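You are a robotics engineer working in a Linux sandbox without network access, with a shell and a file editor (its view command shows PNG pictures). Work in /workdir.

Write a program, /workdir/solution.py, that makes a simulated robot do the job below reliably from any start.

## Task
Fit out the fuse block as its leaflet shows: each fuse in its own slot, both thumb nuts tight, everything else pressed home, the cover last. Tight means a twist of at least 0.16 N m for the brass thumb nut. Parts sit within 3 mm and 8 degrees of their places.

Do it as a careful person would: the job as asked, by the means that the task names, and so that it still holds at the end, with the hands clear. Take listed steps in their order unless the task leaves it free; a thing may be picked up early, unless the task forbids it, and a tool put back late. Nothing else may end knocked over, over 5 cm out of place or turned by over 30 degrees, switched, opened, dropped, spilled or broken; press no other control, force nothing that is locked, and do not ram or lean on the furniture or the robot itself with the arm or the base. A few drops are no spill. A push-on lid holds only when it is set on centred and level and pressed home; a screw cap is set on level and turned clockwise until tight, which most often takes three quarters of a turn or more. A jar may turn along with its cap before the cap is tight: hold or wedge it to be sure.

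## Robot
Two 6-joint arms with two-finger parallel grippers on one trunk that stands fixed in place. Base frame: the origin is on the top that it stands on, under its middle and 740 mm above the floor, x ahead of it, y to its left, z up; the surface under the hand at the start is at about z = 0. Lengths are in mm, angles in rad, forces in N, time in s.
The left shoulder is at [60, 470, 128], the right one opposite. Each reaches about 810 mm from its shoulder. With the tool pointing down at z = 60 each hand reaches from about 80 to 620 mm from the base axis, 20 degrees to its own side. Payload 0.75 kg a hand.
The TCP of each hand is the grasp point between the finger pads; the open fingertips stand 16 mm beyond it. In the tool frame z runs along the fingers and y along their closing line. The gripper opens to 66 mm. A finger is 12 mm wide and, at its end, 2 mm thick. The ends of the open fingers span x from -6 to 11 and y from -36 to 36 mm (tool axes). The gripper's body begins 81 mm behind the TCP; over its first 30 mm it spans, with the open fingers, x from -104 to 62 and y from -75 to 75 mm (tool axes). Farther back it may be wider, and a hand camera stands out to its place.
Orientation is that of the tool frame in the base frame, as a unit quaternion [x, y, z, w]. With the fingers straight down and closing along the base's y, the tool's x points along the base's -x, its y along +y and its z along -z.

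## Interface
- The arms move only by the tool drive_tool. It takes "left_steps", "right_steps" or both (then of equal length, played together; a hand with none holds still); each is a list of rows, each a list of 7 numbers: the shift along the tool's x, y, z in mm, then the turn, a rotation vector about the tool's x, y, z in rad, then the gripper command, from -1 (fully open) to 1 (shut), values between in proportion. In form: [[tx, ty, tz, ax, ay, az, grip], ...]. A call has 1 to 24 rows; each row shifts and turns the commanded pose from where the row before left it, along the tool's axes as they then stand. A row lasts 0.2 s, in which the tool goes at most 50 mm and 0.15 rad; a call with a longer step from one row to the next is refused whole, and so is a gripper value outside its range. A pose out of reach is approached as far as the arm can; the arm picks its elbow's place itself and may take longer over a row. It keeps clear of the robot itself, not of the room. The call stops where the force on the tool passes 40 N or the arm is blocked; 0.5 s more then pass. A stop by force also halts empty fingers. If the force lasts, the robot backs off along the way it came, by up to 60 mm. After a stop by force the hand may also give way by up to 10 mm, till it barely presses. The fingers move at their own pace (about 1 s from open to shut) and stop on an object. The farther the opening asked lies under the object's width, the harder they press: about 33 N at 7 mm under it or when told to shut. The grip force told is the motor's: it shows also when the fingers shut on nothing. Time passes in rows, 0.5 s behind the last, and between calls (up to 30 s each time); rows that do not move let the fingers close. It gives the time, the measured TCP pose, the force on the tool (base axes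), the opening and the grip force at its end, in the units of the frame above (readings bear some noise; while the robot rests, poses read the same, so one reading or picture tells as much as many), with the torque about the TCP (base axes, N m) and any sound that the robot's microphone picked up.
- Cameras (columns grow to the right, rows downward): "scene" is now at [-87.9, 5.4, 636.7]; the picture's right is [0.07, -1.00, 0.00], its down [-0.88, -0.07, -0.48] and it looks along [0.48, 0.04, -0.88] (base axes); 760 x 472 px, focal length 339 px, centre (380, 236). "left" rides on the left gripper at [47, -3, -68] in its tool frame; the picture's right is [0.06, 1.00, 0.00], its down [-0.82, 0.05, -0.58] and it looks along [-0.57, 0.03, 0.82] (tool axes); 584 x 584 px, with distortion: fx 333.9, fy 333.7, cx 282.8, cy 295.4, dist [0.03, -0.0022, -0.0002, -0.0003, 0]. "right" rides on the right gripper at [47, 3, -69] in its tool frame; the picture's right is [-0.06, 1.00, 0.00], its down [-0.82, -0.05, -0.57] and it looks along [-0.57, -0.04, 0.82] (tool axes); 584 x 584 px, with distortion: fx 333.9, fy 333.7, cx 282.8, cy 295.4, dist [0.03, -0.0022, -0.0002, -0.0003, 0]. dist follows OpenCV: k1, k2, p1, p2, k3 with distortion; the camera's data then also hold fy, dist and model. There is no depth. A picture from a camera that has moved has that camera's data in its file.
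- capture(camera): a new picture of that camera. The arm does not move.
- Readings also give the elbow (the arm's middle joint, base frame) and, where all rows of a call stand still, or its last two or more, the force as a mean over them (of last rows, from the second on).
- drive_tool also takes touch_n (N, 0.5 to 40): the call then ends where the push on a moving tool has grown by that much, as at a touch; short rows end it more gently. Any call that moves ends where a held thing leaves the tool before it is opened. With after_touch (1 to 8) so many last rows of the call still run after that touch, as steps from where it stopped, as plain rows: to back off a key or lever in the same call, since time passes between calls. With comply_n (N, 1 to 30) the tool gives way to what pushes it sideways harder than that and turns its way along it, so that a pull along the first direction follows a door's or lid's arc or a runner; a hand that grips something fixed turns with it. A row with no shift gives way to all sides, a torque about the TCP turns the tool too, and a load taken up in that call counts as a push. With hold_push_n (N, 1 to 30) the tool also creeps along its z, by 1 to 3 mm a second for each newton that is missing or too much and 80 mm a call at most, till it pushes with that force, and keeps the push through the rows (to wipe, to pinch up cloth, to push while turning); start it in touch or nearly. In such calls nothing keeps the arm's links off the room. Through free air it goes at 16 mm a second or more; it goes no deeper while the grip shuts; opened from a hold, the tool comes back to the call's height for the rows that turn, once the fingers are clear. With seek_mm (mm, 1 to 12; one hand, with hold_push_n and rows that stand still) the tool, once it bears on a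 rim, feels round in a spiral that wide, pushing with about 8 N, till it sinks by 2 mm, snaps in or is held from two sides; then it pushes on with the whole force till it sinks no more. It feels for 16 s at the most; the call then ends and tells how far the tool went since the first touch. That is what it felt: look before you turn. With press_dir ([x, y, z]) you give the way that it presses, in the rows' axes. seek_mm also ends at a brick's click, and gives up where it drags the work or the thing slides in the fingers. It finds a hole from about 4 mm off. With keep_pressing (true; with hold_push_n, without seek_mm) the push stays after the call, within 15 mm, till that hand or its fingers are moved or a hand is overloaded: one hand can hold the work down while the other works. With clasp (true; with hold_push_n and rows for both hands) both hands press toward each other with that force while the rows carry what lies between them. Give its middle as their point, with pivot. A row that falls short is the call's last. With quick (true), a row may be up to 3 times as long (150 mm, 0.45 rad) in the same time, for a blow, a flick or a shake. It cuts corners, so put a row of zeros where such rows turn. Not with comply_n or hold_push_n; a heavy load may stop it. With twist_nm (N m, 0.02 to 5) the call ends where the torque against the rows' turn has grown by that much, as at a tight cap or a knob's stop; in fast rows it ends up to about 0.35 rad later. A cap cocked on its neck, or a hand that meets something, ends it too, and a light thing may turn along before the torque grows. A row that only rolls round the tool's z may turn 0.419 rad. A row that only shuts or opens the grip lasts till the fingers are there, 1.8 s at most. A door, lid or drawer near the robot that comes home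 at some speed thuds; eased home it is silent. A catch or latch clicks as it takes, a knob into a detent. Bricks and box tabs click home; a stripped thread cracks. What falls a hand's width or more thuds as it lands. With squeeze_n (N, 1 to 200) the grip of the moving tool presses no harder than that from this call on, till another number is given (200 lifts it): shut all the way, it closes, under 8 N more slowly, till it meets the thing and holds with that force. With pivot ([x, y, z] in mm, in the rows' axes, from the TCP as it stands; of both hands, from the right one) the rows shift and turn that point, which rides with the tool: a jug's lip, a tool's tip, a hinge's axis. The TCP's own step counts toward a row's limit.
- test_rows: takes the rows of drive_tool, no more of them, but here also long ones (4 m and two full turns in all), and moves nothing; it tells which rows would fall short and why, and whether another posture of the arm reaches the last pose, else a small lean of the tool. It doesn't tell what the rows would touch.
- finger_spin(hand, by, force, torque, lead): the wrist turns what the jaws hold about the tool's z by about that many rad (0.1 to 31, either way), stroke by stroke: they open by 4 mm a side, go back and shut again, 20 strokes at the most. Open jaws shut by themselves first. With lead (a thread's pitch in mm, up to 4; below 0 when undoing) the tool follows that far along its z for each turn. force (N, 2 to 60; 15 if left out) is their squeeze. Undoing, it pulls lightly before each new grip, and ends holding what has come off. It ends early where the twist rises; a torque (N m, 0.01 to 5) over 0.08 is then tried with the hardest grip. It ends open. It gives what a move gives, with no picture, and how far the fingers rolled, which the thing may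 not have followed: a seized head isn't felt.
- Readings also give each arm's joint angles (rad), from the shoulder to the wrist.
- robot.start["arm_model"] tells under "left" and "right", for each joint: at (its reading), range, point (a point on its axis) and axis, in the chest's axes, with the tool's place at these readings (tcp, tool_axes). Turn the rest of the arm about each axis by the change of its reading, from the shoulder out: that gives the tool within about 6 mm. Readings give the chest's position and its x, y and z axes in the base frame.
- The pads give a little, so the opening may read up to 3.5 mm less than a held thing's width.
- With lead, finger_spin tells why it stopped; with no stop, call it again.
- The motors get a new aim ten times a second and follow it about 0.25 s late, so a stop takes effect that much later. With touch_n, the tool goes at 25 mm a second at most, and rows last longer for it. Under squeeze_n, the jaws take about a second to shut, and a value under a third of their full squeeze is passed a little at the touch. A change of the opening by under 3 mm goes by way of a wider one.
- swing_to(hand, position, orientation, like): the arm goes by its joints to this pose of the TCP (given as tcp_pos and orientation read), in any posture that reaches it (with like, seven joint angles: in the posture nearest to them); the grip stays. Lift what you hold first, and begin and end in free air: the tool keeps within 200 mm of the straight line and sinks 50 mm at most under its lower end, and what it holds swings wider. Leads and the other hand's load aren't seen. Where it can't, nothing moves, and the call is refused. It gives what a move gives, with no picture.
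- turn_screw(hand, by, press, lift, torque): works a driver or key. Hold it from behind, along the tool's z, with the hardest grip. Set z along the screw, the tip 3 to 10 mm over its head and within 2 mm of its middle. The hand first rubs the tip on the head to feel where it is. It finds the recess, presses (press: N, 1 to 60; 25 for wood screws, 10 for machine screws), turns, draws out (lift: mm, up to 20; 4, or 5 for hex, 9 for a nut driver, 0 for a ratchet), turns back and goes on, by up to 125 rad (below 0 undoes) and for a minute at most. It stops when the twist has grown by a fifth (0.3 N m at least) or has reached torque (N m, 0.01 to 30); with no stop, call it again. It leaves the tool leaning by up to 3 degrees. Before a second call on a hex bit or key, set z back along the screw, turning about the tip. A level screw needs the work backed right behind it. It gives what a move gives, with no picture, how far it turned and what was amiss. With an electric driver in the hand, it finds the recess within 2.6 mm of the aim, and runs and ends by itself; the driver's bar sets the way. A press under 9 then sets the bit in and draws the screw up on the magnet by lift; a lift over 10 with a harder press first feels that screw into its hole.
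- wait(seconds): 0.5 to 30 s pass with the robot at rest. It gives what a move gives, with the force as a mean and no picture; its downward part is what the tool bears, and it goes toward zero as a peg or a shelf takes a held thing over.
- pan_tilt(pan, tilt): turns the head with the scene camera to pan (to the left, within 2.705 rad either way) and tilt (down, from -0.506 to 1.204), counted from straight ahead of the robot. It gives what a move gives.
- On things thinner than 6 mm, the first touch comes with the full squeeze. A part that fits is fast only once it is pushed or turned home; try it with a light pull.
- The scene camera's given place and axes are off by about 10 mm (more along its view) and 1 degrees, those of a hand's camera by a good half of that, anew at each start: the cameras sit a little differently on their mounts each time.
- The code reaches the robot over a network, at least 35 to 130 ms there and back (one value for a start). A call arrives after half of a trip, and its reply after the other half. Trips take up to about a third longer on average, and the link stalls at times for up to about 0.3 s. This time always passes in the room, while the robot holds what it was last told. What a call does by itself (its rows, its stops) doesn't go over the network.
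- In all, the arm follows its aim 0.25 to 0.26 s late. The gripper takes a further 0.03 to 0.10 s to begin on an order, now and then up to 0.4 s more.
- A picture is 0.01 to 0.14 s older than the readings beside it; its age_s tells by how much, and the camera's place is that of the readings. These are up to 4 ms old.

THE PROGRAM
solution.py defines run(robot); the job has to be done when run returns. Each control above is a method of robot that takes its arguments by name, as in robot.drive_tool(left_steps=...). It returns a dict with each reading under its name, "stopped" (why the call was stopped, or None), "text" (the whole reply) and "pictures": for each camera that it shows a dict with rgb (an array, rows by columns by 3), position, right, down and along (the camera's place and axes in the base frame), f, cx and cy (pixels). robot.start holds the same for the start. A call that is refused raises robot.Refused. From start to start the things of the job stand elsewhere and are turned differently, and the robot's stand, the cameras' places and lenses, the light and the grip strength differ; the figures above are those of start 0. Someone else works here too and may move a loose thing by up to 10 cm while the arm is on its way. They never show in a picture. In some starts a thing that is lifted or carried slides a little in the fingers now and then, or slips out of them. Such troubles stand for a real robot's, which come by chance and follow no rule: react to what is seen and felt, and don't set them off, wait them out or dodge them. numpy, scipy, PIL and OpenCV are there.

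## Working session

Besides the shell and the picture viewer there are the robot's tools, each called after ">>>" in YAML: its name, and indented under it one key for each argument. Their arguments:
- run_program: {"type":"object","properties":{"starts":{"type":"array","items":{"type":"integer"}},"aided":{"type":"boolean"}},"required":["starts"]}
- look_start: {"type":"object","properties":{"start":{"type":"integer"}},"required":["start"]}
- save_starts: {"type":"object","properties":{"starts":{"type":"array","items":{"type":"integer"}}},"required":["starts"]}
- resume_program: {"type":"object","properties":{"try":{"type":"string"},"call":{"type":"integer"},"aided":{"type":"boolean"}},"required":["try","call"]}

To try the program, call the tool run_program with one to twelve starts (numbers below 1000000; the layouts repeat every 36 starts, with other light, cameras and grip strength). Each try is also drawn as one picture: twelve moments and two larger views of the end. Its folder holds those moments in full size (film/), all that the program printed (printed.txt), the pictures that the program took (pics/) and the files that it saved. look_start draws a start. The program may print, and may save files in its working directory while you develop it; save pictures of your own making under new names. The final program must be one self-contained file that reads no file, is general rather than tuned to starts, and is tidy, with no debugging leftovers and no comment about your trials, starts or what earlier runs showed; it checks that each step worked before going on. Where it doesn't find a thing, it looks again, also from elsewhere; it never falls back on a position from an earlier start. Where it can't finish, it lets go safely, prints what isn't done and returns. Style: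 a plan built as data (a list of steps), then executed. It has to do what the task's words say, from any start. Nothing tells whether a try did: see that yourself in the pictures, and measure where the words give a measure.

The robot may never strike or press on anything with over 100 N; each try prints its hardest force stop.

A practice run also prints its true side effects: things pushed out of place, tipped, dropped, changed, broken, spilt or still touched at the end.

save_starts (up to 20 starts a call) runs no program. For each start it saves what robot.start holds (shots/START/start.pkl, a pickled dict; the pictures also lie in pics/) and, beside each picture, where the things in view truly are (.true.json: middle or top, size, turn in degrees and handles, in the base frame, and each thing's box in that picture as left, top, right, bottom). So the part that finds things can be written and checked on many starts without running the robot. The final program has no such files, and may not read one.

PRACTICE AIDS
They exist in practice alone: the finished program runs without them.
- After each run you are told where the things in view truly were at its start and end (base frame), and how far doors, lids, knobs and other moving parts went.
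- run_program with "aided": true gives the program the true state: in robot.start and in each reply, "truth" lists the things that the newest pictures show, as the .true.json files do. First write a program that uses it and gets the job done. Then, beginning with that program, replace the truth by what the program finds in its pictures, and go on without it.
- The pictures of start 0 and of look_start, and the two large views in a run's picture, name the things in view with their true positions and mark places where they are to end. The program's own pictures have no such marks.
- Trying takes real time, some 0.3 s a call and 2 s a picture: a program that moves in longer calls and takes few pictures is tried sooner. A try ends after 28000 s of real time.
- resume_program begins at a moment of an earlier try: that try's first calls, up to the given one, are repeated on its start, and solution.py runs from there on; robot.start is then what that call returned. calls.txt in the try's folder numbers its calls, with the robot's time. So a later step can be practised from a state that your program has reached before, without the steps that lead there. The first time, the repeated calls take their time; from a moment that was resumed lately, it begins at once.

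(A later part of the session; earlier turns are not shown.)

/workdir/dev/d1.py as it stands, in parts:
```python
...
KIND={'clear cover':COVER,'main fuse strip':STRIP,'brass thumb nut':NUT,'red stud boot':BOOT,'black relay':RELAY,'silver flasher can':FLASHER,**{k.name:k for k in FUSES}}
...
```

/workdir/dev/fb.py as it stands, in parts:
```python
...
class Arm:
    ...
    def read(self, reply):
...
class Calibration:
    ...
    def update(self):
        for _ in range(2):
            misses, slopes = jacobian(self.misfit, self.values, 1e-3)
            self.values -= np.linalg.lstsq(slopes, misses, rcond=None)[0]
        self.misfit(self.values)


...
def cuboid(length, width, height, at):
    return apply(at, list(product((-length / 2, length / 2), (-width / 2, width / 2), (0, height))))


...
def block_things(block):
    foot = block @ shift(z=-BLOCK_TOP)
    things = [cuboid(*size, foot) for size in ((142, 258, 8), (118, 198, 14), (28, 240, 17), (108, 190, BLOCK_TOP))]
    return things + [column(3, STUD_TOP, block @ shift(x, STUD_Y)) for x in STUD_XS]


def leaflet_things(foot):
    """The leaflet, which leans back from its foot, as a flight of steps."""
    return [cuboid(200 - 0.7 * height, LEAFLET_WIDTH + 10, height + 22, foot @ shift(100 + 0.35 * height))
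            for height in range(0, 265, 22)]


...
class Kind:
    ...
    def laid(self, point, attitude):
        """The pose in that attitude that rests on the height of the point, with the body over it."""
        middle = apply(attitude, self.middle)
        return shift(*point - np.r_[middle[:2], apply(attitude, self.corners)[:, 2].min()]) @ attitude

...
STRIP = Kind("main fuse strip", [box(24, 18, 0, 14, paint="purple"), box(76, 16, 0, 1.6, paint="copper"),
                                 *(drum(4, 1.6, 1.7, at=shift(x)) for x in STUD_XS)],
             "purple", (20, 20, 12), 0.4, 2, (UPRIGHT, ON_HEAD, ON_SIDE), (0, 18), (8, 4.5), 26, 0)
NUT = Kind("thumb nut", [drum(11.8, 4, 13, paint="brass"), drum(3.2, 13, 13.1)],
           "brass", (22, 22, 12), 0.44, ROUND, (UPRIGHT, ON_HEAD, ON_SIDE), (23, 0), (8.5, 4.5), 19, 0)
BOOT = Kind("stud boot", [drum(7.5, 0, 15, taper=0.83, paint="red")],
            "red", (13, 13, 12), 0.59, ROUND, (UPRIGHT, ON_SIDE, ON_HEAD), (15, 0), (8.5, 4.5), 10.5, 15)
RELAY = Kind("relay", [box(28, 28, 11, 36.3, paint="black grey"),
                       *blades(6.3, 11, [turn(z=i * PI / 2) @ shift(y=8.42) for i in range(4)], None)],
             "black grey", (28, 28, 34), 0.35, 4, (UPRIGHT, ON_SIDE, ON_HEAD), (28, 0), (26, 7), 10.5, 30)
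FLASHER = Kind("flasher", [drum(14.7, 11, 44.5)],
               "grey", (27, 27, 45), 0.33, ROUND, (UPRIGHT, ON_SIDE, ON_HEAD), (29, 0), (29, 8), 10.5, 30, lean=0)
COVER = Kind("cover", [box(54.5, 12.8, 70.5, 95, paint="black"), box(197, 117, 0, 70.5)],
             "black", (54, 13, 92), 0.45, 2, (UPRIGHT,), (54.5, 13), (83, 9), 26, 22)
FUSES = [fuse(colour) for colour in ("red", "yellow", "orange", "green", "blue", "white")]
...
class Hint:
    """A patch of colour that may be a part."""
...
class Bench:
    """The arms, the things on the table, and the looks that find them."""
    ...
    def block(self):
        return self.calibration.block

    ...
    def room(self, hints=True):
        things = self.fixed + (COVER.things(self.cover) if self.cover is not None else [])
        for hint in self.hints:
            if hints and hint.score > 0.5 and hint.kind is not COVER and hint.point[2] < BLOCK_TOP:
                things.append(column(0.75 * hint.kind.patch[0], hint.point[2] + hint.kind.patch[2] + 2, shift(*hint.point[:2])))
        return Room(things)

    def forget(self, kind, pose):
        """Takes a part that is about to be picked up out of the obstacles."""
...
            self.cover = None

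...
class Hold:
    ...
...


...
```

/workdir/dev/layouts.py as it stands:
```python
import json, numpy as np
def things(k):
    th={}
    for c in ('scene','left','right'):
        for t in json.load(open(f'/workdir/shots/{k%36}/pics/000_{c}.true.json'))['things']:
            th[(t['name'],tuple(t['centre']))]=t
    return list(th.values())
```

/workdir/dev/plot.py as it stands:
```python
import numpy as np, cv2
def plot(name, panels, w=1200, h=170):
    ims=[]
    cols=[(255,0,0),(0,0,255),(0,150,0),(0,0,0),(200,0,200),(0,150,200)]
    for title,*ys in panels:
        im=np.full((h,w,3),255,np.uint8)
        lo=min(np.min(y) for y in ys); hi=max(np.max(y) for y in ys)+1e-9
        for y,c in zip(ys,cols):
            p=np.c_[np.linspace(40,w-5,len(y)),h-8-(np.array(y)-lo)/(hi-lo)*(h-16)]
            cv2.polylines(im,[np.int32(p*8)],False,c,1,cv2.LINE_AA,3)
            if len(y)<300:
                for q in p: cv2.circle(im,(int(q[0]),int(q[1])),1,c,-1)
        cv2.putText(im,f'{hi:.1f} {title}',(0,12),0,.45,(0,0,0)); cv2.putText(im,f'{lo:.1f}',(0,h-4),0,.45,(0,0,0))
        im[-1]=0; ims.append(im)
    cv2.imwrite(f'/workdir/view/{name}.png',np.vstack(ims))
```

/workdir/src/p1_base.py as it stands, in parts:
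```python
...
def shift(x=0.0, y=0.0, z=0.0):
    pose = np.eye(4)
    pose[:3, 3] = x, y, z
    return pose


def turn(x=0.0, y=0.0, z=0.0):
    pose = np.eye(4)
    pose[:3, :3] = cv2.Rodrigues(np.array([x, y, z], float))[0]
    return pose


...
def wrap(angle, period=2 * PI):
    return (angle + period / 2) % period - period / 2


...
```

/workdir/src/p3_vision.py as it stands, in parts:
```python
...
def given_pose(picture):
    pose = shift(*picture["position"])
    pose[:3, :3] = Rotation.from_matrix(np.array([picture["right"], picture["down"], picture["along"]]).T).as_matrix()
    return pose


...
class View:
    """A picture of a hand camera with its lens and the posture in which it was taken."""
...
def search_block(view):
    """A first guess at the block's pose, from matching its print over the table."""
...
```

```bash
        self.hints = [hint for hint in self.hints if apart(hint.point, apply(pose, kind.middle)) > 0.5 * kind.radius + 14]
        if kind is COVER:
            self.cover = None

    def travel(self, arm, q, load=np.zeros((0, 3)), rest=1, alone=True):
        """Takes the arm, with the points of its load, to the posture; the other arm makes way first."""
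        for other in self.arms:
            if alone and other is not arm:
                self.park(other)
        if q is None:
            raise Setback(f"the {arm.side} arm does not reach there")
        arm.follow(self.room().route(arm, q, np.vstack([hand_points(arm.opening), load])), rest)

    def park(self, arm):
        if arm.miss(mirrored(arm, *PARKED)) > 30:
            self.travel(arm, arm.solve(mirrored(arm, *PARKED)), rest=0, alone=False)

    def look_from(self, arm, q):
        arm.grip = -1.0
        self.travel(arm, q, rest=2)
        return arm.look()

    def calibrate(self):
        """Finds the block, and from it and the fingers where each hand and its camera truly are."""
        for arm in self.arms:
            arm.swing(arm.solve(mirrored(arm, *PARKED)))
        for arm in self.arms:
            views, sighted = [], 0
            for guess in ((250, 0), (250, 120), (250, -120), (330, 0), (180, 0)):
                for spot in OVER_BLOCK:
                    middle = guess if self.block is None else self.block[:2, 3]
                    views.append(self.look_from(arm, arm.nearest(shift(*middle) @ mirrored(arm, *spot))))
                    sighted += self.calibration.add_block(views[-1], search=True)
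                    if self.block is None:
                        break
                if sighted >= 4:
                    break
            fingers = self.calibration.add_fingers(views)
            note("calibrated", arm.side, sighted, len(views), fingers)  #DBG
            if sighted < 3:
                raise Setback(f"the {arm.side} camera does not find the block")
            self.calibration.update()
        self.fixed += block_things(self.block)
        note("block", self.block[:3, 3], heading(self.block) / DEG)  #DBG

    def survey(self):
        """Looks over the whole table."""
        views = []
        for arm in self.arms[::-1]:
            own = [self.look_from(arm, arm.nearest(mirrored(arm, *spot))) for spot in OVER_TABLE]
            arm.table_colour = np.median([view.table_colour() for view in own], 0).astype(np.float32)
            views += own
        return views

    def take_stock(self):
        """Finds the leaflet, the fuse rest and the cover, and notes where the other parts seem to lie."""
        views = self.survey()
        chart = Chart(views, Relief(self.fixed), *TABLE)
        beyond = (chart.points[..., 0] > self.block[0, 3] + 90) & (chart.points[..., 0] < 600)
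        for _, foot in chart.peaks("paper", (12, LEAFLET_WIDTH, 6), beyond, np.arange(-6, 7, 1.5) * DEG, 1):
            self.fixed += leaflet_things(foot @ shift(-10))
            note("leaflet", foot[:3, 3])  #DBG
        for _, rest in chart.peaks("wood", REST_SIZE, 1, count=1):
            self.fixed.append(cuboid(*REST_SIZE, shift(*rest[:2, 3])))
            note("rest", rest[:3, 3])  #DBG
        self.take_hints(views, *TABLE)
        fits = [recognise(COVER, views, hint.point, Relief(self.fixed), self.screens)
                for hint in self.hints if hint.kind is COVER]
        note("covers", [(pose[:2, 3].round(), round(match, 2)) for pose, match in fits])  #DBG
        if fits:
            self.cover = max(fits, key=lambda found: found[1])[0]
            self.hints = [hint for hint in self.hints if apart(hint.point, self.cover[:3, 3]) > 50]
            self.hints.append(Hint(COVER, 1, self.cover[:3, 3]))

    def take_hints(self, views, low, high):
        """Adds the patches that the views show in that stretch to the hints, in place of those that they repeat."""
        ground = Relief(self.fixed)
        chart = Chart(views, ground, low, high)
        in_reach = np.min([apart(chart.points, arm.chain.shoulder) for arm in self.arms], 0) < 720
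        on_table = in_reach & (chart.points[..., 2] < 15)
        on_block = (chart.points[..., 2] == BLOCK_TOP) & (np.abs(apply(inv(self.block), chart.points)[..., 0] - LABEL_X) > 8)
        for kind in dict.fromkeys(self.loose):
            allowed = on_table | (on_block & (kind in self.strays))
            for score, pose in chart.peaks(kind.paint, kind.patch, allowed, np.arange(12 if kind is COVER else 1) * PI / 12):
                same = [hint for hint in self.hints if hint.kind is kind and apart(hint.point, pose[:3, 3]) < 20]
                if score > max([0.1] + [0.7 * hint.score for hint in same]):
                    self.hints = [hint for hint in self.hints if hint not in same] + [Hint(kind, score, pose[:3, 3])]

    def look_at(self, point, heights=(85, 130)):
        """Two views of the point from different sides, which also renew the hints round it."""
        arm = min(self.arms, key=lambda arm: apart(arm.chain.shoulder, point))
        room, hand = self.room(), hand_points(FULL_OPENING)
        outward = (point - arm.chain.shoulder) * [1, 1, 0]
        bearing = np.arctan2(outward[1], outward[0])
        options = []
        for spin, lean, back, height in product((0, -50, 50, -100, 100), (0, 20, -15, -30), (0, 45, 90, -40), heights):
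            pose = pointing(point - back * outward / norm(outward) + [0, 0, height], bearing + spin * DEG, lean * DEG, bearing)
            q, camera = arm.solve(pose), pose @ arm.mount
            ray, local = point - camera[:3, 3], apply(inv(camera), point)
            across, down = local[:2] / local[2]
            if q is None or abs(across) > 0.25 + max(0, -down - 0.25) or abs(down) > 0.6:
                continue
            cost = norm(ray) + 150 * (1 + ray[2] / norm(ray)) + 0.1 * abs(spin) + 0.3 * abs(lean) + 3 / arm.leeway(q)
            if room.margin(pose, hand) >= 10:
                options.append((cost + 200 * room.ground.hides(point, camera[:3, 3]), spin, q))
        views = []
        while options and len(views) < 2:
            _, spin, q = min(options, key=lambda option: option[0])
            options = [option for option in options if abs(option[1] - spin) > 60]
            views.append(self.look_from(arm, q))
        if views:
            self.hints = [hint for hint in self.hints if apart(hint.point, point) > 45]
            self.take_hints(views, point - 140, point + 140)
        return views

    def tour_block(self):
        for x, y in product((-65, 65), (-110, 0, 110)):
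            yield apply(self.block, [x, y, 10 - BLOCK_TOP])

    def find(self, kind):
        """The pose of a loose part of the kind: looks at the hints, and looks for more where they fail."""
        visited = []

        def follow_hints(least):
            while hints := [hint for hint in self.hints if hint.kind is kind and hint.score > least
                            and all(apart(hint.point, point) > 20 for point in visited)]:
                point = max(hints, key=lambda hint: hint.score).point
                visited.append(point)
                note("look at", kind.name, point, max(hint.score for hint in hints))  #DBG
                views = self.look_at(point + [0, 0, kind.patch[2] / 2])
                near = [hint for hint in self.hints if hint.kind is kind and apart(hint.point, point) < 40]
                if views and near:
                    point = max(near, key=lambda hint: hint.score).point
                    visited.append(point)
                    pose = identify(kind, views, point, Relief(self.fixed), self.screens)
                    if pose is not None:
                        return pose
            return None

        def sweeps():
            yield 0.35
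            for point in visited[:1]:
                self.look_at(point, heights=(190, 230))
            yield 0.18
            for point in self.tour_block():
                self.look_at(point)
                yield 0.3
            self.take_hints(self.survey(), *TABLE)
            visited.clear()
            yield 0.1

        for least in sweeps():
            pose = follow_hints(least)
            if pose is not None:
                return pose
        raise Lost(f"no {kind.name} is to be seen")

    def block_in(self, view):
        """The block's pose as this view puts it, which makes up for what the calibration leaves in its posture."""
        sighting = sight_block(view, self.block, 0.3)
        if sighting is None:
            note("block not sighted")  #DBG
            return self.block
        step = gap(self.block, view.pose @ inv(sighting[0]))
        note("block here", step[:3], step[3:] / DEG)  #DBG
        return nudge(self.block, step * [1, 1, 0, 0, 0, 1]) if norm(step[:3]) < 4 else self.block

    def free_spots(self):
        """Points on the table with room round them: some that both arms reach, some close to either."""
        grid = np.mgrid[60:520:5, -520:520:5].transpose(1, 2, 0)
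        free = 5 * cv2.distanceTransform(np.uint8(self.room().widened[1](grid) == 0), cv2.DIST_L2, 5)
        spans = np.array([apart(grid, arm.chain.shoulder[:2]) for arm in self.arms])
        spots = []
        for excess, enough in [(spans.max(0) - 560, 60)] * 3 + [(np.abs(span - 380) - 80, 130) for span in spans]:
            score = np.minimum(free, enough) - 0.5 * np.maximum(excess, 0) - 0.02 * apart(grid, self.block[:2, 3])
            for spot, _ in spots:
                score[apart(grid, spot[:2]) < 70] = -np.inf
            cell = np.unravel_index(np.argmax(score), score.shape)
            spots.append((np.r_[grid[cell], 0], free[cell]))
        return spots
E
cat > src/p9_grasp.py <<'E'
# ---------------------------------------------------------------- choosing how to hold a part

STAGE = (22, 47, 0)   # where a fuse is laid on the block, to be taken again at a slant
REGRASP = 3.0         # the cost of putting a part down and taking it again
MARGIN_COSTS = {1: 5.0, 4: 1.2, 10: 0.3, 22: 0.0}
EXACT = ((np.eye(4), 0),)   # by how much a hand may be turned against the part, and at what cost
SKEW = EXACT + tuple((turn(x=angle * DEG), 2.5) for angle in (-15, 15))
TOPPLED = EXACT + tuple((turn(y=angle * DEG), 4) for angle in (-35, 35))


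@dataclass(eq=False)
class Hold:
    """A way in which an arm holds a part."""
    arm: Arm
    kind: Kind
    width: float
    held: np.ndarray   # the part's pose in the tool frame
    turns: int

    @property
    def load(self):
        return apply(self.held, np.vstack([solid.points for solid in self.kind.shape] + [self.kind.corners]))


@dataclass
class Reach:
    """A pose of the hand at a part."""
    cost: float
    part: np.ndarray   # the part's pose, turned about its axis as the hold needs it
    tool: np.ndarray
    opening: float
    grounded: bool     # whether the fingertips come down to what the part lies on


def holds(arms, kind):
    """All holds, but for turns of the part that leave it the same."""
    height, beyond = kind.pinch
    return [Hold(arm, kind, width, inv(shift(z=height) @ turn(z=quarter * PI / 2) @ turn(y=tip * DEG) @ DOWN
                                       @ shift(*[0, 0, beyond] - TIP)), kind.turns)
            for arm in arms for quarter, width in zip((1, 0), kind.widths) if width for tip in range(-165, 181, 15)]


def best_reach(hold, pose, room, slacks=EXACT, seating=False, shunned=()):
    """The cheapest pose in which the hand has that hold on a part at the pose, or None."""
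    arm, kind, best = hold.arm, hold.kind, None
    pinch = shift(*apply(hold.held, [0, 0, kind.pinch[0]]))
    for spin, (slack, cost) in product(range(hold.turns), slacks):
        part = pose @ turn(z=2 * PI * spin / hold.turns)
        tool = part @ inv(hold.held) @ pinch @ slack @ inv(pinch)
        lean = np.arccos(np.clip(-tool[2, 2], -1, 1)) / DEG
        if lean > (kind.lean + 12 if seating else 50):
            continue
        cost += (lean / 20) ** 2 + 6 * (lean > 38 and tool[2, 3] < BLOCK_TOP)
        cost += 5 * sum(norm(gap(tool, other) * LEVER) < 30 for other in shunned)
        if (best and cost >= best.cost) or arm.solve(tool) is None:
            continue
        if slacks is TOPPLED:
            tool = shift(z=np.min(apply(part, kind.corners)[:, 2]) - np.min(apply(tool, hold.load)[:, 2])) @ tool
        for play, extra in ((8, 0),) if seating else ((14, 0), (7, 1)):
            opening = min(hold.width + play, FULL_OPENING)
            hand = hand_points(opening)
            tips = apply(tool, hand[hand[:, 2] > TIP[2] - 10])
            rise = np.max(room.widened[0](tips) + 0.5 - tips[:, 2])
            raised = shift(z=max(rise, 0)) @ tool
            postures = [arm.solve(shift(z=height) @ raised) for height in (0, 20)]
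            if rise > (0 if seating else 4.5) or any(q is None for q in postures) or abs(postures[0] - postures[1]).max() > 1:
                continue
            total = cost + extra + MARGIN_COSTS.get(room.margin(raised, hand), np.inf) + 0.1 / min(map(arm.leeway, postures))
            if total < (best.cost if best else np.inf):
                best = Reach(total, part, raised, opening, rise > 0)
    return best


def put_slacks(kind):
    return TOPPLED if kind in FUSES else EXACT


def stages(bench, kind):
    """The poses in which a part may be put down on its way."""
    lies = [lie for lie in kind.lies if lie is kind.lies[0] or lie is ON_SIDE]
    poses = [kind.laid(spot, turn(z=quarter * PI / 2) @ lie) for spot, free in bench.free_spots() if free > kind.radius + 8
             for lie in lies for quarter in range(1 if lie is UPRIGHT and kind.turns > 2 else 4)]
    if kind in FUSES:
        poses += [bench.block @ kind.laid(np.array(STAGE), turn(z=yaw) @ ON_SIDE) for yaw in (0, PI)]
    return poses


def plan_pick(bench, room, kind, pose, seat, shunned):
    """The cheapest way from the pose to the seat: the first hold, its reach, and where to put the part down (or None)."""
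    def reaches(place, **options):
        return {hold: reach for hold in choices if (reach := best_reach(hold, place, room, **options))}

    def cheapest(picks):
        return min(((reach.cost + onward[hold][0], hold) for hold, reach in picks.items() if hold in onward),
                   key=lambda choice: choice[0], default=(np.inf, None))

    choices = holds(bench.arms, kind)
    picks = reaches(pose, slacks=SKEW, shunned=shunned)
    onward = {hold: (reach.cost, None) for hold, reach in reaches(seat, seating=True).items()}
    if picks and cheapest(picks)[0] > min(reach.cost for reach in picks.values()) + min(onward.values(), default=[0])[0] + REGRASP:
        stops = [(stage, reaches(stage, slacks=put_slacks(kind)), reaches(stage, shunned=shunned))
                 for stage in stages(bench, kind)]
        for stage, puts, retakes in 3 * stops:
            rest = REGRASP + cheapest(retakes)[0]
            for hold, put in puts.items():
                if put.cost + rest < onward.get(hold, [np.inf])[0]:
                    onward[hold] = put.cost + rest, stage
    cost, hold = cheapest(picks)
    note("plan", kind.name, len(picks), cost)  #DBG
    return hold and (hold, picks[hold], onward[hold][1])
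E
cat > src/pa_job.py <<'E'
# ---------------------------------------------------------------- the work

ATTEMPTS = 7
NUT_SEAT, NUT_THREAD = 4.0, 5.5   # over the block's top, and how far over its seat a nut meets the thread
TIGHT = 0.21                      # the twist, beyond that of free running, to which a nut is taken, in N m
SHOWING = (300, 100, 270, -110, -60, 0)   # the left hand shows the flasher's blades to the right one, or mirrored


class Fitter:
    """Picks up, carries and fits the parts."""

    def __init__(self, bench):
        self.bench = bench
        self.hold = None     # of the part in hand
        self.shunned = []    # poses of a hand in which a pick has failed

    def carry(self, tool, rest=1):
        self.bench.travel(self.hold.arm, self.hold.arm.nearest(tool), self.hold.load, rest)
        self.check_hold()

    def check_hold(self):
        if abs(self.hold.arm.opening + 1.2 - self.hold.width) > 3:
            raise Setback(f"the fingers stand {self.hold.arm.opening} mm apart on the {self.hold.kind.name}")

    def pick(self, hold, reach):
        arm, kind, tool = hold.arm, hold.kind, reach.tool
        up = np.array([0, 0, 1]) - tool[2, 1] * tool[:3, 1]   # between the fingers' planes
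        clear = apply(reach.part, kind.corners)[:, 2].max() - apply(tool, TIP)[2] + 6
        arm.set_opening(reach.opening)
        self.bench.travel(arm, arm.nearest(shift(*up * (clear + 14)) @ tool), rest=2)
        seen, match = fit(kind.shape, [arm.look()], reach.part, [2.5, 2.5, 0, 0, 0, 0.04 * (kind.turns != ROUND)],
                          screens=self.bench.screens, effort=200)
        note("hover", arm.side, gap(reach.part, seen)[:3], gap(reach.part, seen)[5] / DEG, match)  #DBG
        if match < 0.7 * kind.sure or norm(gap(reach.part, seen)[:3]) > 8:
            raise Setback(f"the {kind.name} is not where it was seen")
        tool = seen @ inv(reach.part) @ tool
        arm.settle(shift(*up * clear) @ tool, 1.2)
        arm.move(shift(z=-1.2 * reach.grounded) @ tool, learn=False)
        note("down", gap(tool, arm.pose())[:3])  #DBG
        if arm.miss(tool) > 1.6:
            arm.move(shift(z=-1.2 * reach.grounded) @ tool, learn=False)
        if arm.miss(tool) > 3:
            raise Setback(f"the fingers do not get down beside the {kind.name}")
        arm.set_opening(0, squeeze_n=200)
        arm.drive([], rest=1)
        pinch = [0, 0, kind.pinch[0]]
        offset = apply(inv(arm.pose()) @ seen, pinch) - apply(hold.held, pinch)
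        self.hold = replace(hold, held=shift(*offset * [1, 0, 1]) @ hold.held)
        note("shut", offset, arm.opening, arm.reply[arm.side + "_finger_force"])  #DBG
        self.check_hold()
        arm.rise(35)
        self.check_hold()

    def look_in_hand(self):
        """Takes a picture, and corrects the hold where the part sits otherwise than thought."""
        hold, view = self.hold, self.hold.arm.look()
        part = view.hand @ hold.held
        firm, firm_match = fit(hold.kind.shape, [view], part, [1.2, 0, 0, 0, 0, 0], view.hand, effort=100)
        slid, slid_match = fit(hold.kind.shape, [view], [part] * 8, [3, 0, 3, 0, 0.15, 0], view.hand)
        note("in hand", gap(hold.held, inv(view.hand) @ firm)[:3], firm_match, "slid",  #DBG
             gap(hold.held, inv(view.hand) @ slid)[[0, 2]], gap(hold.held, inv(view.hand) @ slid)[4] / DEG, slid_match)  #DBG
        if slid_match > firm_match + 0.12:
            hold.held = inv(view.hand) @ slid
        elif firm_match > 0.25:
            hold.held = inv(view.hand) @ firm
        return view

    def release(self, opening):
        arm = self.hold.arm
        arm.press(0)
        arm.set_opening(opening)
        self.hold = None
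        arm.rise(40)

    def put_down(self, stage):
        hold, arm = self.hold, self.hold.arm
        reach = best_reach(hold, stage, self.bench.room(), put_slacks(hold.kind))
        if reach is None:
            raise Setback(f"there is no room to put the {hold.kind.name} down")
        note("put", arm.side, stage[:3, 3], reach.cost)  #DBG
        self.carry(shift(z=22) @ reach.tool)
        arm.move(shift(z=5) @ reach.tool, 40)
        arm.move(shift(z=-1) @ reach.tool, 12, learn=False)
        self.bench.hints.append(Hint(hold.kind, 1, np.r_[apply(stage, hold.kind.middle)[:2], apply(stage, hold.kind.corners)[:, 2].min()]))
        self.release(reach.opening)

    def fetch(self, kind, seat):
        """Gets a part of the kind into a hold in which it can be fitted, putting it down on the way where need be."""
        bench = self.bench
        pose = bench.find(kind)
        for _ in range(4):
            bench.forget(kind, pose)
            plan = (plan_pick(bench, bench.room(), kind, pose, seat, self.shunned)
                    or plan_pick(bench, bench.room(hints=False), kind, pose, seat, self.shunned))
            try:
                if not plan:
                    raise Setback(f"no hand gets at the {kind.name}")
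                hold, reach, stage = plan
                note("pick", hold.arm.side, reach.tool[:3, 3], "z", reach.tool[:3, 2], "x", reach.tool[:3, 0], reach.opening, reach.cost, hold.arm.solve(reach.tool))  #DBG
                self.shunned.append(reach.tool)
                self.pick(hold, reach)
                self.shunned.pop()
            except Setback:
                bench.hints.append(Hint(kind, 1, apply(pose, kind.middle) * [1, 1, 0]))
                raise
            if stage is None:
                return
            self.put_down(stage)
            pose = identify(kind, [hold.arm.look()], bench.hints[-1].point, Relief(bench.fixed), bench.screens)
            if pose is None:
                bench.strays.add(kind)
                pose = bench.find(kind)
        raise Setback(f"the {kind.name} does not come into a hold that serves")

    def find_blades(self):
        """Shows the flasher's underside to the other hand's camera, to learn which way its blades run."""
        hold, bench = self.hold, self.bench
        watcher = bench.arms[hold.arm is bench.arms[0]]
        self.carry(mirrored(hold.arm, *SHOWING), rest=3)
        for elevation, bearing in ((20, -70), (10, -90), (25, -55)):
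            tips = apply(hold.arm.pose() @ hold.held, [0, 0, 5])
            aim = mirrored(watcher, 0, 0, 0, bearing, -elevation - 30, 0)
            ray = mirrored(watcher, 0, 0, 0, bearing, -elevation - 90, 0)[:3, 2]
            bench.travel(watcher, watcher.solve(shift(*tips - 120 * ray - (aim @ watcher.mount)[:3, 3]) @ aim), rest=3, alone=False)
            view = watcher.look()
            part = hold.arm.pose() @ hold.held
            starts = [part @ turn(z=i * PI / 18) for i in range(18)]
            seen, match = fit(FLASHER_BLADES, [view], starts, [3, 3, 1, 0, 0, 0.1], part, effort=1500)
            note("blades", (inv(part) @ seen)[:3, 3], heading(inv(part) @ seen) / DEG, match)  #DBG
            if match > 0.3:
                hold.held, hold.turns = hold.held @ turn(z=heading(inv(part) @ seen)), 2
                return
        raise Setback("the flasher's blades are not to be made out")

    def insert(self, seat):
        """One try at taking the part in hand home."""
        hold, arm, kind, bench = self.hold, self.hold.arm, self.hold.kind, self.bench
        reach = best_reach(hold, seat, bench.room(hints=False), seating=True)
        if reach is None:
            raise Setback(f"the {kind.name} cannot be fitted as it is held")
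        self.carry(shift(z=kind.entry + 15) @ reach.tool, rest=2)
        seat = bench.block_in(self.look_in_hand()) @ inv(bench.block) @ reach.part

        def over_seat(height):
            return shift(z=height) @ seat @ inv(hold.held)

        def height():
            note("  at", (inv(seat) @ arm.pose() @ hold.held)[:3, 3], rotvec(inv(seat) @ arm.pose() @ hold.held) / DEG, arm.reply[arm.side + "_contact_force"], arm.opening, arm.sounds)  #DBG
            return (arm.pose() @ hold.held - seat)[2, 3]

        def home():
            return height() < 2.5 + 2 * bool(kind.push) and (not kind.push or "snap" in arm.sounds)

        note("insert", arm.side, reach.tool[:3, 2], reach.cost, arm.q)  #DBG
        arm.sounds = ""
        arm.settle(over_seat(kind.entry + 4))
        height()  #DBG
        bite = min(0.25 * kind.entry, 6)
        arm.move(over_seat(kind.entry - bite), 10, learn=False)
        if height() > kind.entry - bite + 2 or kind.lean != 30 or kind is RELAY:
            arm.seek(max(kind.push, 8), 4)
        if 2.5 < height() < kind.entry - 2 and not home():
            arm.move(over_seat(-1), 15, learn=False)
        for force in (kind.push or 5, kind.push + 8):
            if not home() and height() < kind.entry - 2:
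                arm.press(force)
        self.check_hold()
        if home():
            self.release(reach.opening)
            return True
        arm.move(over_seat(kind.entry + 15), learn=False)
        return False

    def recover(self, kind):
        """Lays down what is in hand, or notes where it was lost, and lifts the hands."""
        bench, hold = self.bench, self.hold
        bench.strays.add(kind)
        if hold and abs(hold.arm.opening + 1.2 - hold.width) <= 3:
            room = bench.room()
            options = [(reach.cost, i, stage) for i, stage in enumerate(stages(bench, kind))
                       if (reach := best_reach(hold, stage, room, put_slacks(kind)))]
            for _, _, stage in sorted(options)[:3]:
                with suppress(Setback):
                    self.put_down(stage)
                    break
        if self.hold:
            bench.hints.append(Hint(kind, 1, apply(hold.arm.pose(), TIP) * [1, 1, 0]))
            hold.arm.set_opening(hold.width + 8)
            self.hold = None
        for arm in bench.arms:
            if arm.pose()[2, 3] < 130:
                with suppress(Setback):
                    arm.rise(40)

    def fit(self, kind, seat):
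        """Takes a part of the kind from the table to its seat."""
        for _ in range(ATTEMPTS):
            try:
                self.fetch(kind, seat)
                if kind is FLASHER:
                    self.find_blades()
                if not any(self.insert(seat) for _ in range(3)):
                    raise Setback(f"the {kind.name} does not go home")
                break
            except Setback as setback:
                print(f"Setback: {setback}.")
                note("SETBACK", setback)  #DBG
                self.recover(kind)
                if isinstance(setback, Lost):
                    raise
        else:
            raise Setback(f"the {kind.name} is not in after {ATTEMPTS} attempts")
        self.bench.loose.remove(kind)
        self.bench.hints = [hint for hint in self.bench.hints if hint.kind in self.bench.loose]
        self.bench.fixed += kind.things(seat @ shift(z=-NUT_THREAD * (kind is NUT)))

    def tighten(self, kind, seat):
        """Runs the nut down in strokes that keep the fingers off the strip's body, then pulls it tight."""
        bench = self.bench
        middle = heading(bench.block) + PI * ((inv(bench.block) @ seat)[0, 3] > 0)

        def at(yaw):
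            return pointing(seat[:3, 3] + [0, 0, 23.5], middle + yaw * DEG) @ shift(-0.7)

        arm, first = next(((arm, first) for first in range(45, -1, -5) for arm in sorted(bench.arms, key=lambda arm: apart(arm.chain.shoulder, seat[:3, 3]))
                           if all(arm.solve(at(yaw)) is not None for yaw in range(-45, first + 1, 5))), (None, 0))
        if arm is None:
            raise Setback("no hand can turn the nut")
        arm.set_opening(30)
        bench.travel(arm, arm.nearest(shift(z=32) @ at(first)), rest=2)
        correction = bench.block_in(arm.look()) @ inv(bench.block)
        start = correction @ at(first)
        arm.settle(shift(z=16) @ start)
        arm.move(start)
        running, seated = [], False
        for _ in range(60):
            if arm.miss(start) > 1.2 or abs(gap(arm.pose(), start)[5]) > 4 * DEG:
                arm.settle(start, 1.0, 3)
            arm.set_opening(0, squeeze_n=200 if seated else 20)
            if abs(arm.opening + 1 - kind.widths[0]) > 3:
                raise Setback("the nut is not between the fingers")
            roll = arm.q[5]
            stop = arm.roll(0.5, 0.025, twist_nm=TIGHT) if seated else arm.roll((first + 45) * DEG, 0.27, twist_nm=0.1)
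            note("stroke", seated, (arm.q[5] - roll) / DEG, gap(start, arm.pose())[:3], arm.opening, arm.twist, arm.lag[5], stop and stop[:60], arm.sounds)  #DBG
            tight = seated and stop and "torque" in stop
            seated = bool(stop)
            arm.set_opening(30)
            if tight:
                arm.rise(40)
                return
            arm.roll((roll - arm.q[5]) * arm.chain.sense, 0.41)
        raise Setback("the nut does not come tight")


@dataclass
class Step:
    action: callable
    kind: Kind
    seat: np.ndarray   # in the block's frame

    def __str__(self):
        return f"{self.action.__name__} the {self.kind.name} at ({self.seat[0, 3]:.0f}, {self.seat[1, 3]:.0f})"


PLAN = [
    Step(Fitter.fit, STRIP, shift(0, STUD_Y, 2.3)),
    *(Step(action, NUT, shift(x, STUD_Y, NUT_SEAT + height))
      for x in STUD_XS for action, height in ((Fitter.fit, NUT_THREAD), (Fitter.tighten, 0))),
    *(Step(Fitter.fit, BOOT, shift(x, STUD_Y, 18)) for x in STUD_XS),
    *(Step(Fitter.fit, kind, shift(FUSE_X, y, -7)) for kind, y in zip(FUSES[::-1], FUSE_YS[::-1])),
    *(Step(Fitter.fit, RELAY, shift(SOCKET_X, y, -10.5)) for y in RELAY_YS),
    Step(Fitter.fit, FLASHER, shift(SOCKET_X, FLASHER_Y, -10.5)),
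    Step(Fitter.fit, COVER, shift(z=-26) @ turn(z=PI / 2)),
]


def run(robot):
    bench = Bench(robot, [step.kind for step in PLAN if step.action is Fitter.fit])
    fitter, remaining = Fitter(bench), list(PLAN)
    try:
        bench.calibrate()
        bench.take_stock()
        while remaining:
            step = remaining[0]
            checkpoint(fitter, remaining)  #DBG
            step.action(fitter, step.kind, bench.block @ step.seat)
            remaining.pop(0)
        print("The block is fitted out.")
    except Setback as setback:
        print(f"Stopped: {setback}. Not done: {'; '.join(map(str, remaining))}.")
    for arm in bench.arms:
        with suppress(Setback):
            bench.park(arm)
E
python3 - <<'E'
def sub(f,a,b):
    s=open(f).read(); assert a in s,(f,a); open(f,'w').write(s.replace(a,b))
sub('/workdir/src/p1_base.py',"from dataclasses import dataclass, field","from contextlib import suppress\nfrom dataclasses import dataclass, replace")
sub('/workdir/src/p1_base.py','''seen or felt."""
''','''seen or felt."""


class Lost(Setback):
    """A part is not found, wherever the hands look."""
''')
sub('/workdir/src/p3_vision.py',"FUSE_X, FUSE_YS = -24.0,","LABEL_X, FUSE_X, FUSE_YS = -40.6, -24.0,")
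sub('/workdir/src/p3_vision.py',"(-40.6, y, 6.0","(LABEL_X, y, 6.0")
E
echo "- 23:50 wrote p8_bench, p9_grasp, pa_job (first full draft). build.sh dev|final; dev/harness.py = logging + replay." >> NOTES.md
```

```text
(no output)
```

```bash
cd /workdir; ls src; df -h /workdir | tail -1; du -sh runs; ls runs/024_start0 runs/024_start0/pics | head -30; tail -3 runs/024_start0/calls.txt | cut -c1-200
cat > dev/harness.py <<'E'
# ---- development harness
import os, pickle, time, traceback, json, resource
np.set_printoptions(precision=2, suppress=True, linewidth=250)
_S = dict(n=0, clock=0.0, out=None, t0=time.time(), resume=None)
_KINDS = {k.name: k for k in [STRIP, NUT, BOOT, RELAY, FLASHER, COVER, *FUSES]}

def note(*a):
    if _S['out']: print(f"{_S['n']:4d} {_S['clock']:6.1f}", *[round(float(x), 3) if isinstance(x, float) else x for x in a], file=_S['out'], flush=True)

def checkpoint(fitter, remaining):
    b = fitter.bench
    note('=====', remaining[0], 'cpu', round(time.process_time()), 'real', round(time.time() - _S['t0']), 'MB', resource.getrusage(0).ru_maxrss // 1024)
    st = dict(n=_S['n'], clock=_S['clock'], left=len(remaining), block=b.block, fixed=b.fixed, cover=b.cover, loose=[k.name for k in b.loose],
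              strays=[k.name for k in b.strays], hints=[(h.kind.name, h.score, h.point) for h in b.hints],
              arms=[{k: v for k, v in a.__dict__.items() if k not in ('robot', 'chain', 'reply')} for a in b.arms])
    if _S.get('save', True):
        with open('states.pkl', 'ab') as f: pickle.dump(st, f)

def _read(path):
    out = []
    with open(path, 'rb') as f:
        while True:
            try: out.append(pickle.load(f))
            except Exception: return out

def restore(b, st):
    b.calibration.block, b.fixed, b.cover = st['block'], list(st['fixed']), st['cover']
    b.loose = [_KINDS[n] for n in st['loose']]; b.strays = {_KINDS[n] for n in st['strays']}
    b.hints = [Hint(_KINDS[n], s, p) for n, s, p in st['hints']]
    for a, d in zip(b.arms, st['arms']): a.__dict__.update(d)

class Log:
    def __init__(self, robot, start):
        self.robot, self.start, self.Refused = robot, start, robot.Refused
        self.f = open('log.pkl', 'wb'); self.dump('start', {}, start)
    def dump(self, name, kw, r):
        q = dict(r)
        q['pictures'] = {c: {k: (v if k != 'rgb' else None) for k, v in p.items()} for c, p in r.get('pictures', {}).items()}
        for c, p in r.get('pictures', {}).items():
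            if p['rgb'] is not None:
                os.makedirs('raw', exist_ok=True); cv2.imwrite(f"raw/{_S['n']:04d}_{c}.png", p['rgb'][..., ::-1])
        pickle.dump((_S['n'], name, kw, q), self.f); self.f.flush()
    def __getattr__(self, name):
        def call(**kw):
            _S['n'] += 1
            try: r = getattr(self.robot, name)(**kw)
            except self.Refused as e:
                note('REFUSED', name, str(e)[:150]); self.dump(name, kw, dict(refused=str(e))); raise
            _S['clock'] = r.get('clock', _S['clock']); self.dump(name, kw, r)
            if r.get('stopped') and 'torque' not in r['stopped'] and 'sank' not in r['stopped']: note('STOP', r['stopped'][:130])
            if r.get('heard') and r['heard'] != 'snap': note('HEARD', r['heard'])
            return r
        return call

def start_from(st):
    global PLAN
    calibrate, take_stock = Bench.calibrate, Bench.take_stock
    Bench.calibrate = lambda self: restore(self, st); Bench.take_stock = lambda self: None
    PLAN = PLAN[len(PLAN) - st['left']:]
    _S['n'], _S['clock'] = st['n'], st['clock']

_run = run
def run(robot):
    _S['out'] = open('out.txt', 'w'); start = robot.start
    if start['clock'] > 5:
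        d = open('/workdir/resume.txt').read().strip()
        st = min(_read(d + '/states.pkl'), key=lambda s: abs(s['clock'] - start['clock']))
        start = {**_read(d + '/log.pkl')[0][3], **{k: v for k, v in start.items() if k != 'pictures'}}
        start_from(st)
    try: _run(Log(robot, start))
    except Exception:
        note('CRASH', traceback.format_exc()); raise
    note('END', 'cpu', round(time.process_time()), 'real', round(time.time() - _S['t0']))
E
cat > build.sh <<'E'
#!/bin/bash
# build.sh        -> dev/fb.py only;  build.sh dev -> also solution.py with harness;  build.sh final -> tidy solution.py
cd /workdir; python3 - "$1" <<'PY'
import glob,sys
src='\n\n'.join(open(f).read() for f in sorted(glob.glob('/workdir/src/p*.py')))
dev=src+'\n\n'+open('/workdir/dev/harness.py').read()
open('/workdir/dev/fb.py','w').write(dev)
final=''.join(l for l in src.splitlines(True) if '#DBG' not in l)
open('/workdir/dev/final.py','w').write(final)
compile(dev,'dev','exec'); compile(final,'final','exec')
if sys.argv[1]=='dev': open('/workdir/solution.py','w').write(dev)
if sys.argv[1]=='final': open('/workdir/solution.py','w').write(final)
PY
E
./build.sh; wc -l dev/final.py
```

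```text
p1_base.py
p2_arm.py
p3_vision.py
p4_shapes.py
p5_room.py
p6_parts.py
p7_search.py
p8_bench.py
p9_grasp.py
pa_job.py
/dev/vda        252G  2.6G   79G   4% /
958M	runs
runs/024_start0:
cal.pkl
calls.txt
film
film.png
held.pkl
log.pkl
out.txt
pics
printed.txt
raw
solution.py

runs/024_start0/pics:
000_left.json
000_left.png
000_right.json
000_right.png
000_scene.json
000_scene.png
005_left.json
005_left.png
007_left.json
007_left.png
020_left.json
020_left.png
024_right.json
024_right.png
027_right.json
027_right.png
60 96.4 s drive_tool
61 98.4 s drive_tool
62 98.5 s capture
1625 dev/final.py
```

```bash
cd /workdir/dev; cat > e3.py <<'E'
from d1 import *
from layouts import things
import json, fb
class R: pass
def bench_for(k):
    r=R(); r.start=pickle.load(open(f'/workdir/shots/{k}/start.pkl','rb'))
    b=Bench(r,[s.kind for s in PLAN if s.action is Fitter.fit]); parts=[]
    for t in things(k):
        c=np.array(t['centre'],float); n=t['name']
        if n=='fuse block' or 'block' in n: b.calibration.block=shift(c[0],c[1],40); b.fixed+=block_things(b.block)
        elif n=='leaflet': b.fixed+=leaflet_things(shift(c[0],c[1])@turn(z=wrap(t['yaw']*DEG,PI/2))@shift(-96))
        elif n=='fuse rest': b.fixed.append(cuboid(*REST_SIZE,shift(c[0],c[1])))
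        elif n in KIND:
            kd=KIND[n]; yaw=t['yaw']*DEG+(0 if kd is COVER else PI/2)
            p=kd.laid(np.r_[c[:2],0],turn(z=yaw)@kd.lies[0]); odd=kd in FUSES and (abs(c[2]-3)>0.6 or t['tilt']!=90)
            parts.append((kd,p,odd)); b.hints.append(Hint(kd,0.8,np.r_[c[:2],0]))
            if kd is COVER: b.cover=p
    return b,parts
def desc(hold,reach):
    return f"{hold.arm.side[0]}{np.arccos(min(1,-reach.tool[2,2]))/DEG:.0f}/{reach.cost:.1f}"
if __name__=='__main__':
  for k in map(int,sys.argv[1:]):
    b,parts=bench_for(k); o=[]; t0=time.time()
    if b.block is None: print(k,'no block',[t['name'] for t in things(k)]); continue
    for st in PLAN:
        if st.action is not Fitter.fit: continue
        seat=b.block@st.seat; c=[p for p in parts if p[0] is st.kind]
        if c:
            kd,p,odd=c[0]; parts[:]=[x for x in parts if x is not c[0]]; s=kd.name[:3]+('?' if odd else '')+':'
            for _ in range(4):
                b.forget(kd,p)
                pl=plan_pick(b,b.room(),kd,p,seat,[])
                if not pl: s+='FAIL' if not odd else 'x'; break
                h,r,stage=pl; s+=desc(h,r)
                if stage is None: s+='>'+desc(h,best_reach(h,seat,b.room(),seating=True))[1:]; break
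                s+='B' if stage[2,3]>30 else 'T'; p=stage
            o.append(s)
        b.fixed+=st.kind.things(seat@shift(z=-NUT_THREAD*(st.kind is NUT)))
    print(k,b.block[:2,3],*o,round(time.time()-t0),flush=True)
E
timeout 400 python3 e3.py 0 1 2
```

```text
0 no block ['main fuse strip', 'orange fuse', 'red fuse', 'blue fuse', 'yellow fuse', 'white fuse', 'green fuse', 'black relay', 'black relay', 'silver flasher can', 'brass thumb nut', 'red stud boot', 'brass thumb nut', 'red stud boot', 'clear cover', 'fuse rest']
1 no block ['main fuse strip', 'orange fuse', 'red fuse', 'blue fuse', 'yellow fuse', 'white fuse', 'green fuse', 'black relay', 'black relay', 'silver flasher can', 'brass thumb nut', 'red stud boot', 'brass thumb nut', 'red stud boot', 'clear cover', 'fuse rest']
2 no block ['main fuse strip', 'orange fuse', 'red fuse', 'blue fuse', 'yellow fuse', 'white fuse', 'green fuse', 'black relay', 'black relay', 'silver flasher can', 'brass thumb nut', 'red stud boot', 'brass thumb nut', 'red stud boot', 'clear cover', 'fuse rest']
```

```bash
cd /workdir/dev; python3 - <<'E'
import json
j=json.load(open('/workdir/shots/0/pics/000_scene.true.json'))
for k,v in j.items():
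    if k!='things': print(k,str(v)[:900])
import pickle
idx,T=pickle.load(open('/workdir/runs/013_start0/index.pkl','rb'))
print([t for t in T if t['name'] in('leaflet',) or 'block' in t['name']])
E
grep -n "block" plot.py | head
```

```text
time_s 0.0
[{'name': 'leaflet', 'centre': [584.0, 85.0, 133.0], 'size': [420.0, 193.0, 265.0], 'yaw': -90.0, 'tilt': 0, 'foot_top_z': [0.0, 265.0]}]
```

```bash
cd /workdir/dev; python3 - <<'E'
s=open('e3.py').read()
s=s.replace("parts=[]\n","""parts=[]
    pic=r.start['pictures']['scene']
    class A:
        opening=66; mount=given_pose(pic)
        def pose(self,q): return np.eye(4)
    g=search_block(View(pic,A(),None)); b.calibration.block=shift(g[0,3],g[1,3],40); b.fixed+=block_things(b.block)
    b.fixed+=leaflet_things(shift(g[0,3]+205,g[1,3]+80))
""",1).replace("elif n=='leaflet'","elif n=='xleaflet'")
open('e3.py','w').write(s)
E
timeout 500 python3 e3.py 0 1 2
```

```text
0 [249.  -6.] mai:r15/1.2>15/1.0 thu:r15/1.0>15/1.0 thu:r0/0.3>0/0.4 stu:r0/0.3>0/1.3 stu:r0/0.2>0/1.3 whi:l15/2.0Bl45/5.6>45/5.8 blu?:l0/1.4Bl45/5.6>45/5.8 gre:l0/0.9Bl45/5.6>45/5.8 ora:l0/1.3Bl45/5.6>45/5.7 yel:l0/0.4Bl45/5.6>45/5.7 red:l30/3.5Bl45/5.6>45/5.7 rel:l0/0.5>0/0.1 rel:l0/0.2>0/0.5 fla:l0/0.4>0/0.5 cov:r0/0.1>0/0.1 18
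1 [278. -45.] mai:FAIL thu:r0/1.1>0/0.4 thu:r0/0.1>0/0.4 stu:r15/1.2>15/1.9 stu:r0/0.4>0/1.3 whi:r0/0.1Bl45/5.3>45/5.7 blu:r15/0.8Bl45/5.3>45/5.7 gre:l0/0.5Bl45/5.3>45/5.7 ora:l15/1.2Bl45/5.3>45/5.7 yel:l0/2.4Bl45/5.6>45/5.7 red:l15/6.7Bl45/5.6>45/5.7 rel:l0/1.5>0/0.2 rel:l15/1.0>15/1.1 fla:l0/0.3Tr0/0.2>0/0.4 cov:r0/0.1>0/0.1 21
2 [314. -23.] mai:r0/0.2>0/0.4 thu:r0/0.1>0/0.4 thu:r0/0.2>0/0.4 stu:r0/0.3>0/1.3 stu:r0/0.2>0/1.3 whi:l30/3.3Bl45/5.3>45/5.6 blu:l0/0.4Bl45/5.3>45/5.6 gre:l0/0.1Bl45/5.3>45/5.6 ora:l0/0.1Bl45/5.3>45/5.6 yel:r0/0.1Bl45/5.6>45/5.6 red:l0/0.2Bl45/5.6>45/5.6 rel:l0/0.2>0/0.2 rel:l0/0.4>0/0.5 fla:l15/1.1Tr0/0.2>0/0.5 cov:r0/0.1>0/0.2 21
```

```bash
cd /workdir; ./build.sh dev; cd dev; (OMP_NUM_THREADS=1 nice timeout 2000 python3 e3.py $(seq 3 35) > /tmp/e3.out 2>&1 &); python3 - <<'E'
from layouts import *
print([(t['name'],t['centre'],t['yaw']) for t in things(1)])
E
```

```text
[('main fuse strip', [468.0, -80.0, 7.0], -6.0), ('orange fuse', [247.0, 457.0, 3.0], -141.0), ('red fuse', [318.0, 101.0, 3.0], 153.0), ('blue fuse', [421.0, -13.0, 3.0], 53.0), ('yellow fuse', [439.0, 136.0, 3.0], 15.0), ('white fuse', [123.0, -17.0, 3.0], -25.0), ('green fuse', [212.0, 146.0, 3.0], 125.0), ('black relay', [468.0, 87.0, 18.0], -148.0), ('black relay', [96.0, 286.0, 18.0], 174.0), ('silver flasher can', [110.0, 197.0, 22.0], -72.0), ('brass thumb nut', [235.0, -359.0, 7.0], -9.0), ('red stud boot', [136.0, -314.0, 7.0], -174.0), ('brass thumb nut', [468.0, -447.0, 7.0], -72.0), ('red stud boot', [499.0, -304.0, 7.0], 37.0), ('clear cover', [397.0, -304.0, 48.0], -100.0), ('fuse rest', [320.0, 255.0, 7.0], -90.0)]
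```

>>> run_program:
  starts: [0]
  aided: true

```text
start 0: the program ran to its end; ended at 552 s after 319 calls; force stops 0; side effects: none; picture: runs/025_start0/film.png
truly, at the start (base frame, mm): main fuse strip middle [224.0, -387.0, 7.0], turned 156.0 degrees; orange fuse middle [356.0, 230.0, 3.0], turned 151.0 degrees; red fuse middle [162.0, 361.0, 3.0], turned -107.0 degrees; blue fuse middle [213.0, 140.0, 8.0], turned -90.0 degrees; yellow fuse middle [333.0, 156.0, 3.0], turned 33.0 degrees; white fuse middle [105.0, -23.0, 3.0], turned -91.0 degrees; green fuse middle [273.0, 469.0, 3.0], turned 39.0 degrees; black relay middle [128.0, 239.0, 18.0], turned 149.0 degrees; black relay middle [126.0, 151.0, 18.0], turned -24.0 degrees; silver flasher can middle [334.0, 73.0, 22.0], turned 156.0 degrees; brass thumb nut middle [63.0, -55.0, 7.0], turned 157.0 degrees; red stud boot middle [286.0, -296.0, 7.0], turned 138.0 degrees; brass thumb nut middle [201.0, -244.0, 7.0], turned -157.0 degrees; red stud boot middle [203.0, -182.0, 7.0], turned -49.0 degrees; clear cover middle [391.0, -120.0, 48.0], turned 78.0 degrees; fuse rest middle [270.0, 305.0, 7.0], turned -90.0 degrees
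truly, at the end (base frame, mm): main fuse strip middle [244.0, -69.0, 50.0], turned -90.0 degrees; orange fuse middle [356.0, 230.0, 3.0], turned 151.0 degrees; red fuse middle [162.0, 361.0, 3.0], turned -107.0 degrees; blue fuse middle [213.0, 140.0, 8.0], turned -90.0 degrees; yellow fuse middle [333.0, 156.0, 3.0], turned 33.0 degrees; white fuse middle [105.0, -23.0, 3.0], turned -91.0 degrees; green fuse middle [273.0, 469.0, 3.0], turned 39.0 degrees; black relay middle [128.0, 239.0, 18.0], turned 149.0 degrees; black relay middle [126.0, 151.0, 18.0], turned -24.0 degrees; silver flasher can middle [334.0, 73.0, 22.0], turned 156.0 degrees; brass thumb nut middle [273.0, -68.0, 51.0], turned 46.0 degrees; red stud boot middle [286.0, -296.0, 7.0], turned 138.0 degrees; brass thumb nut middle [208.0, -27.0, 47.0], turned 125.0 degrees; red stud boot middle [203.0, -182.0, 7.0], turned -49.0 degrees; clear cover middle [391.0, -120.0, 48.0], turned 78.0 degrees; fuse rest middle [270.0, 305.0, 7.0], turned -90.0 degrees
Stopped: the nut is not between the fingers. Not done: tighten the thumb nut at (-28, -73); fit the stud boot at (28, -73); fit the stud boot at (-28, -73); fit the white fuse at (-24, -39); fit the blue fuse at (-24, -16); fit the green fuse at (-24, 7); fit the orange fuse at (-24, 30); fit the yellow fuse at (-24, 53); fit the red fuse at (-24, 76); fit the relay at (22, 69); fit the relay at (22, 25); fit the flasher at (22, -21); fit the cover at (0, 0).
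```

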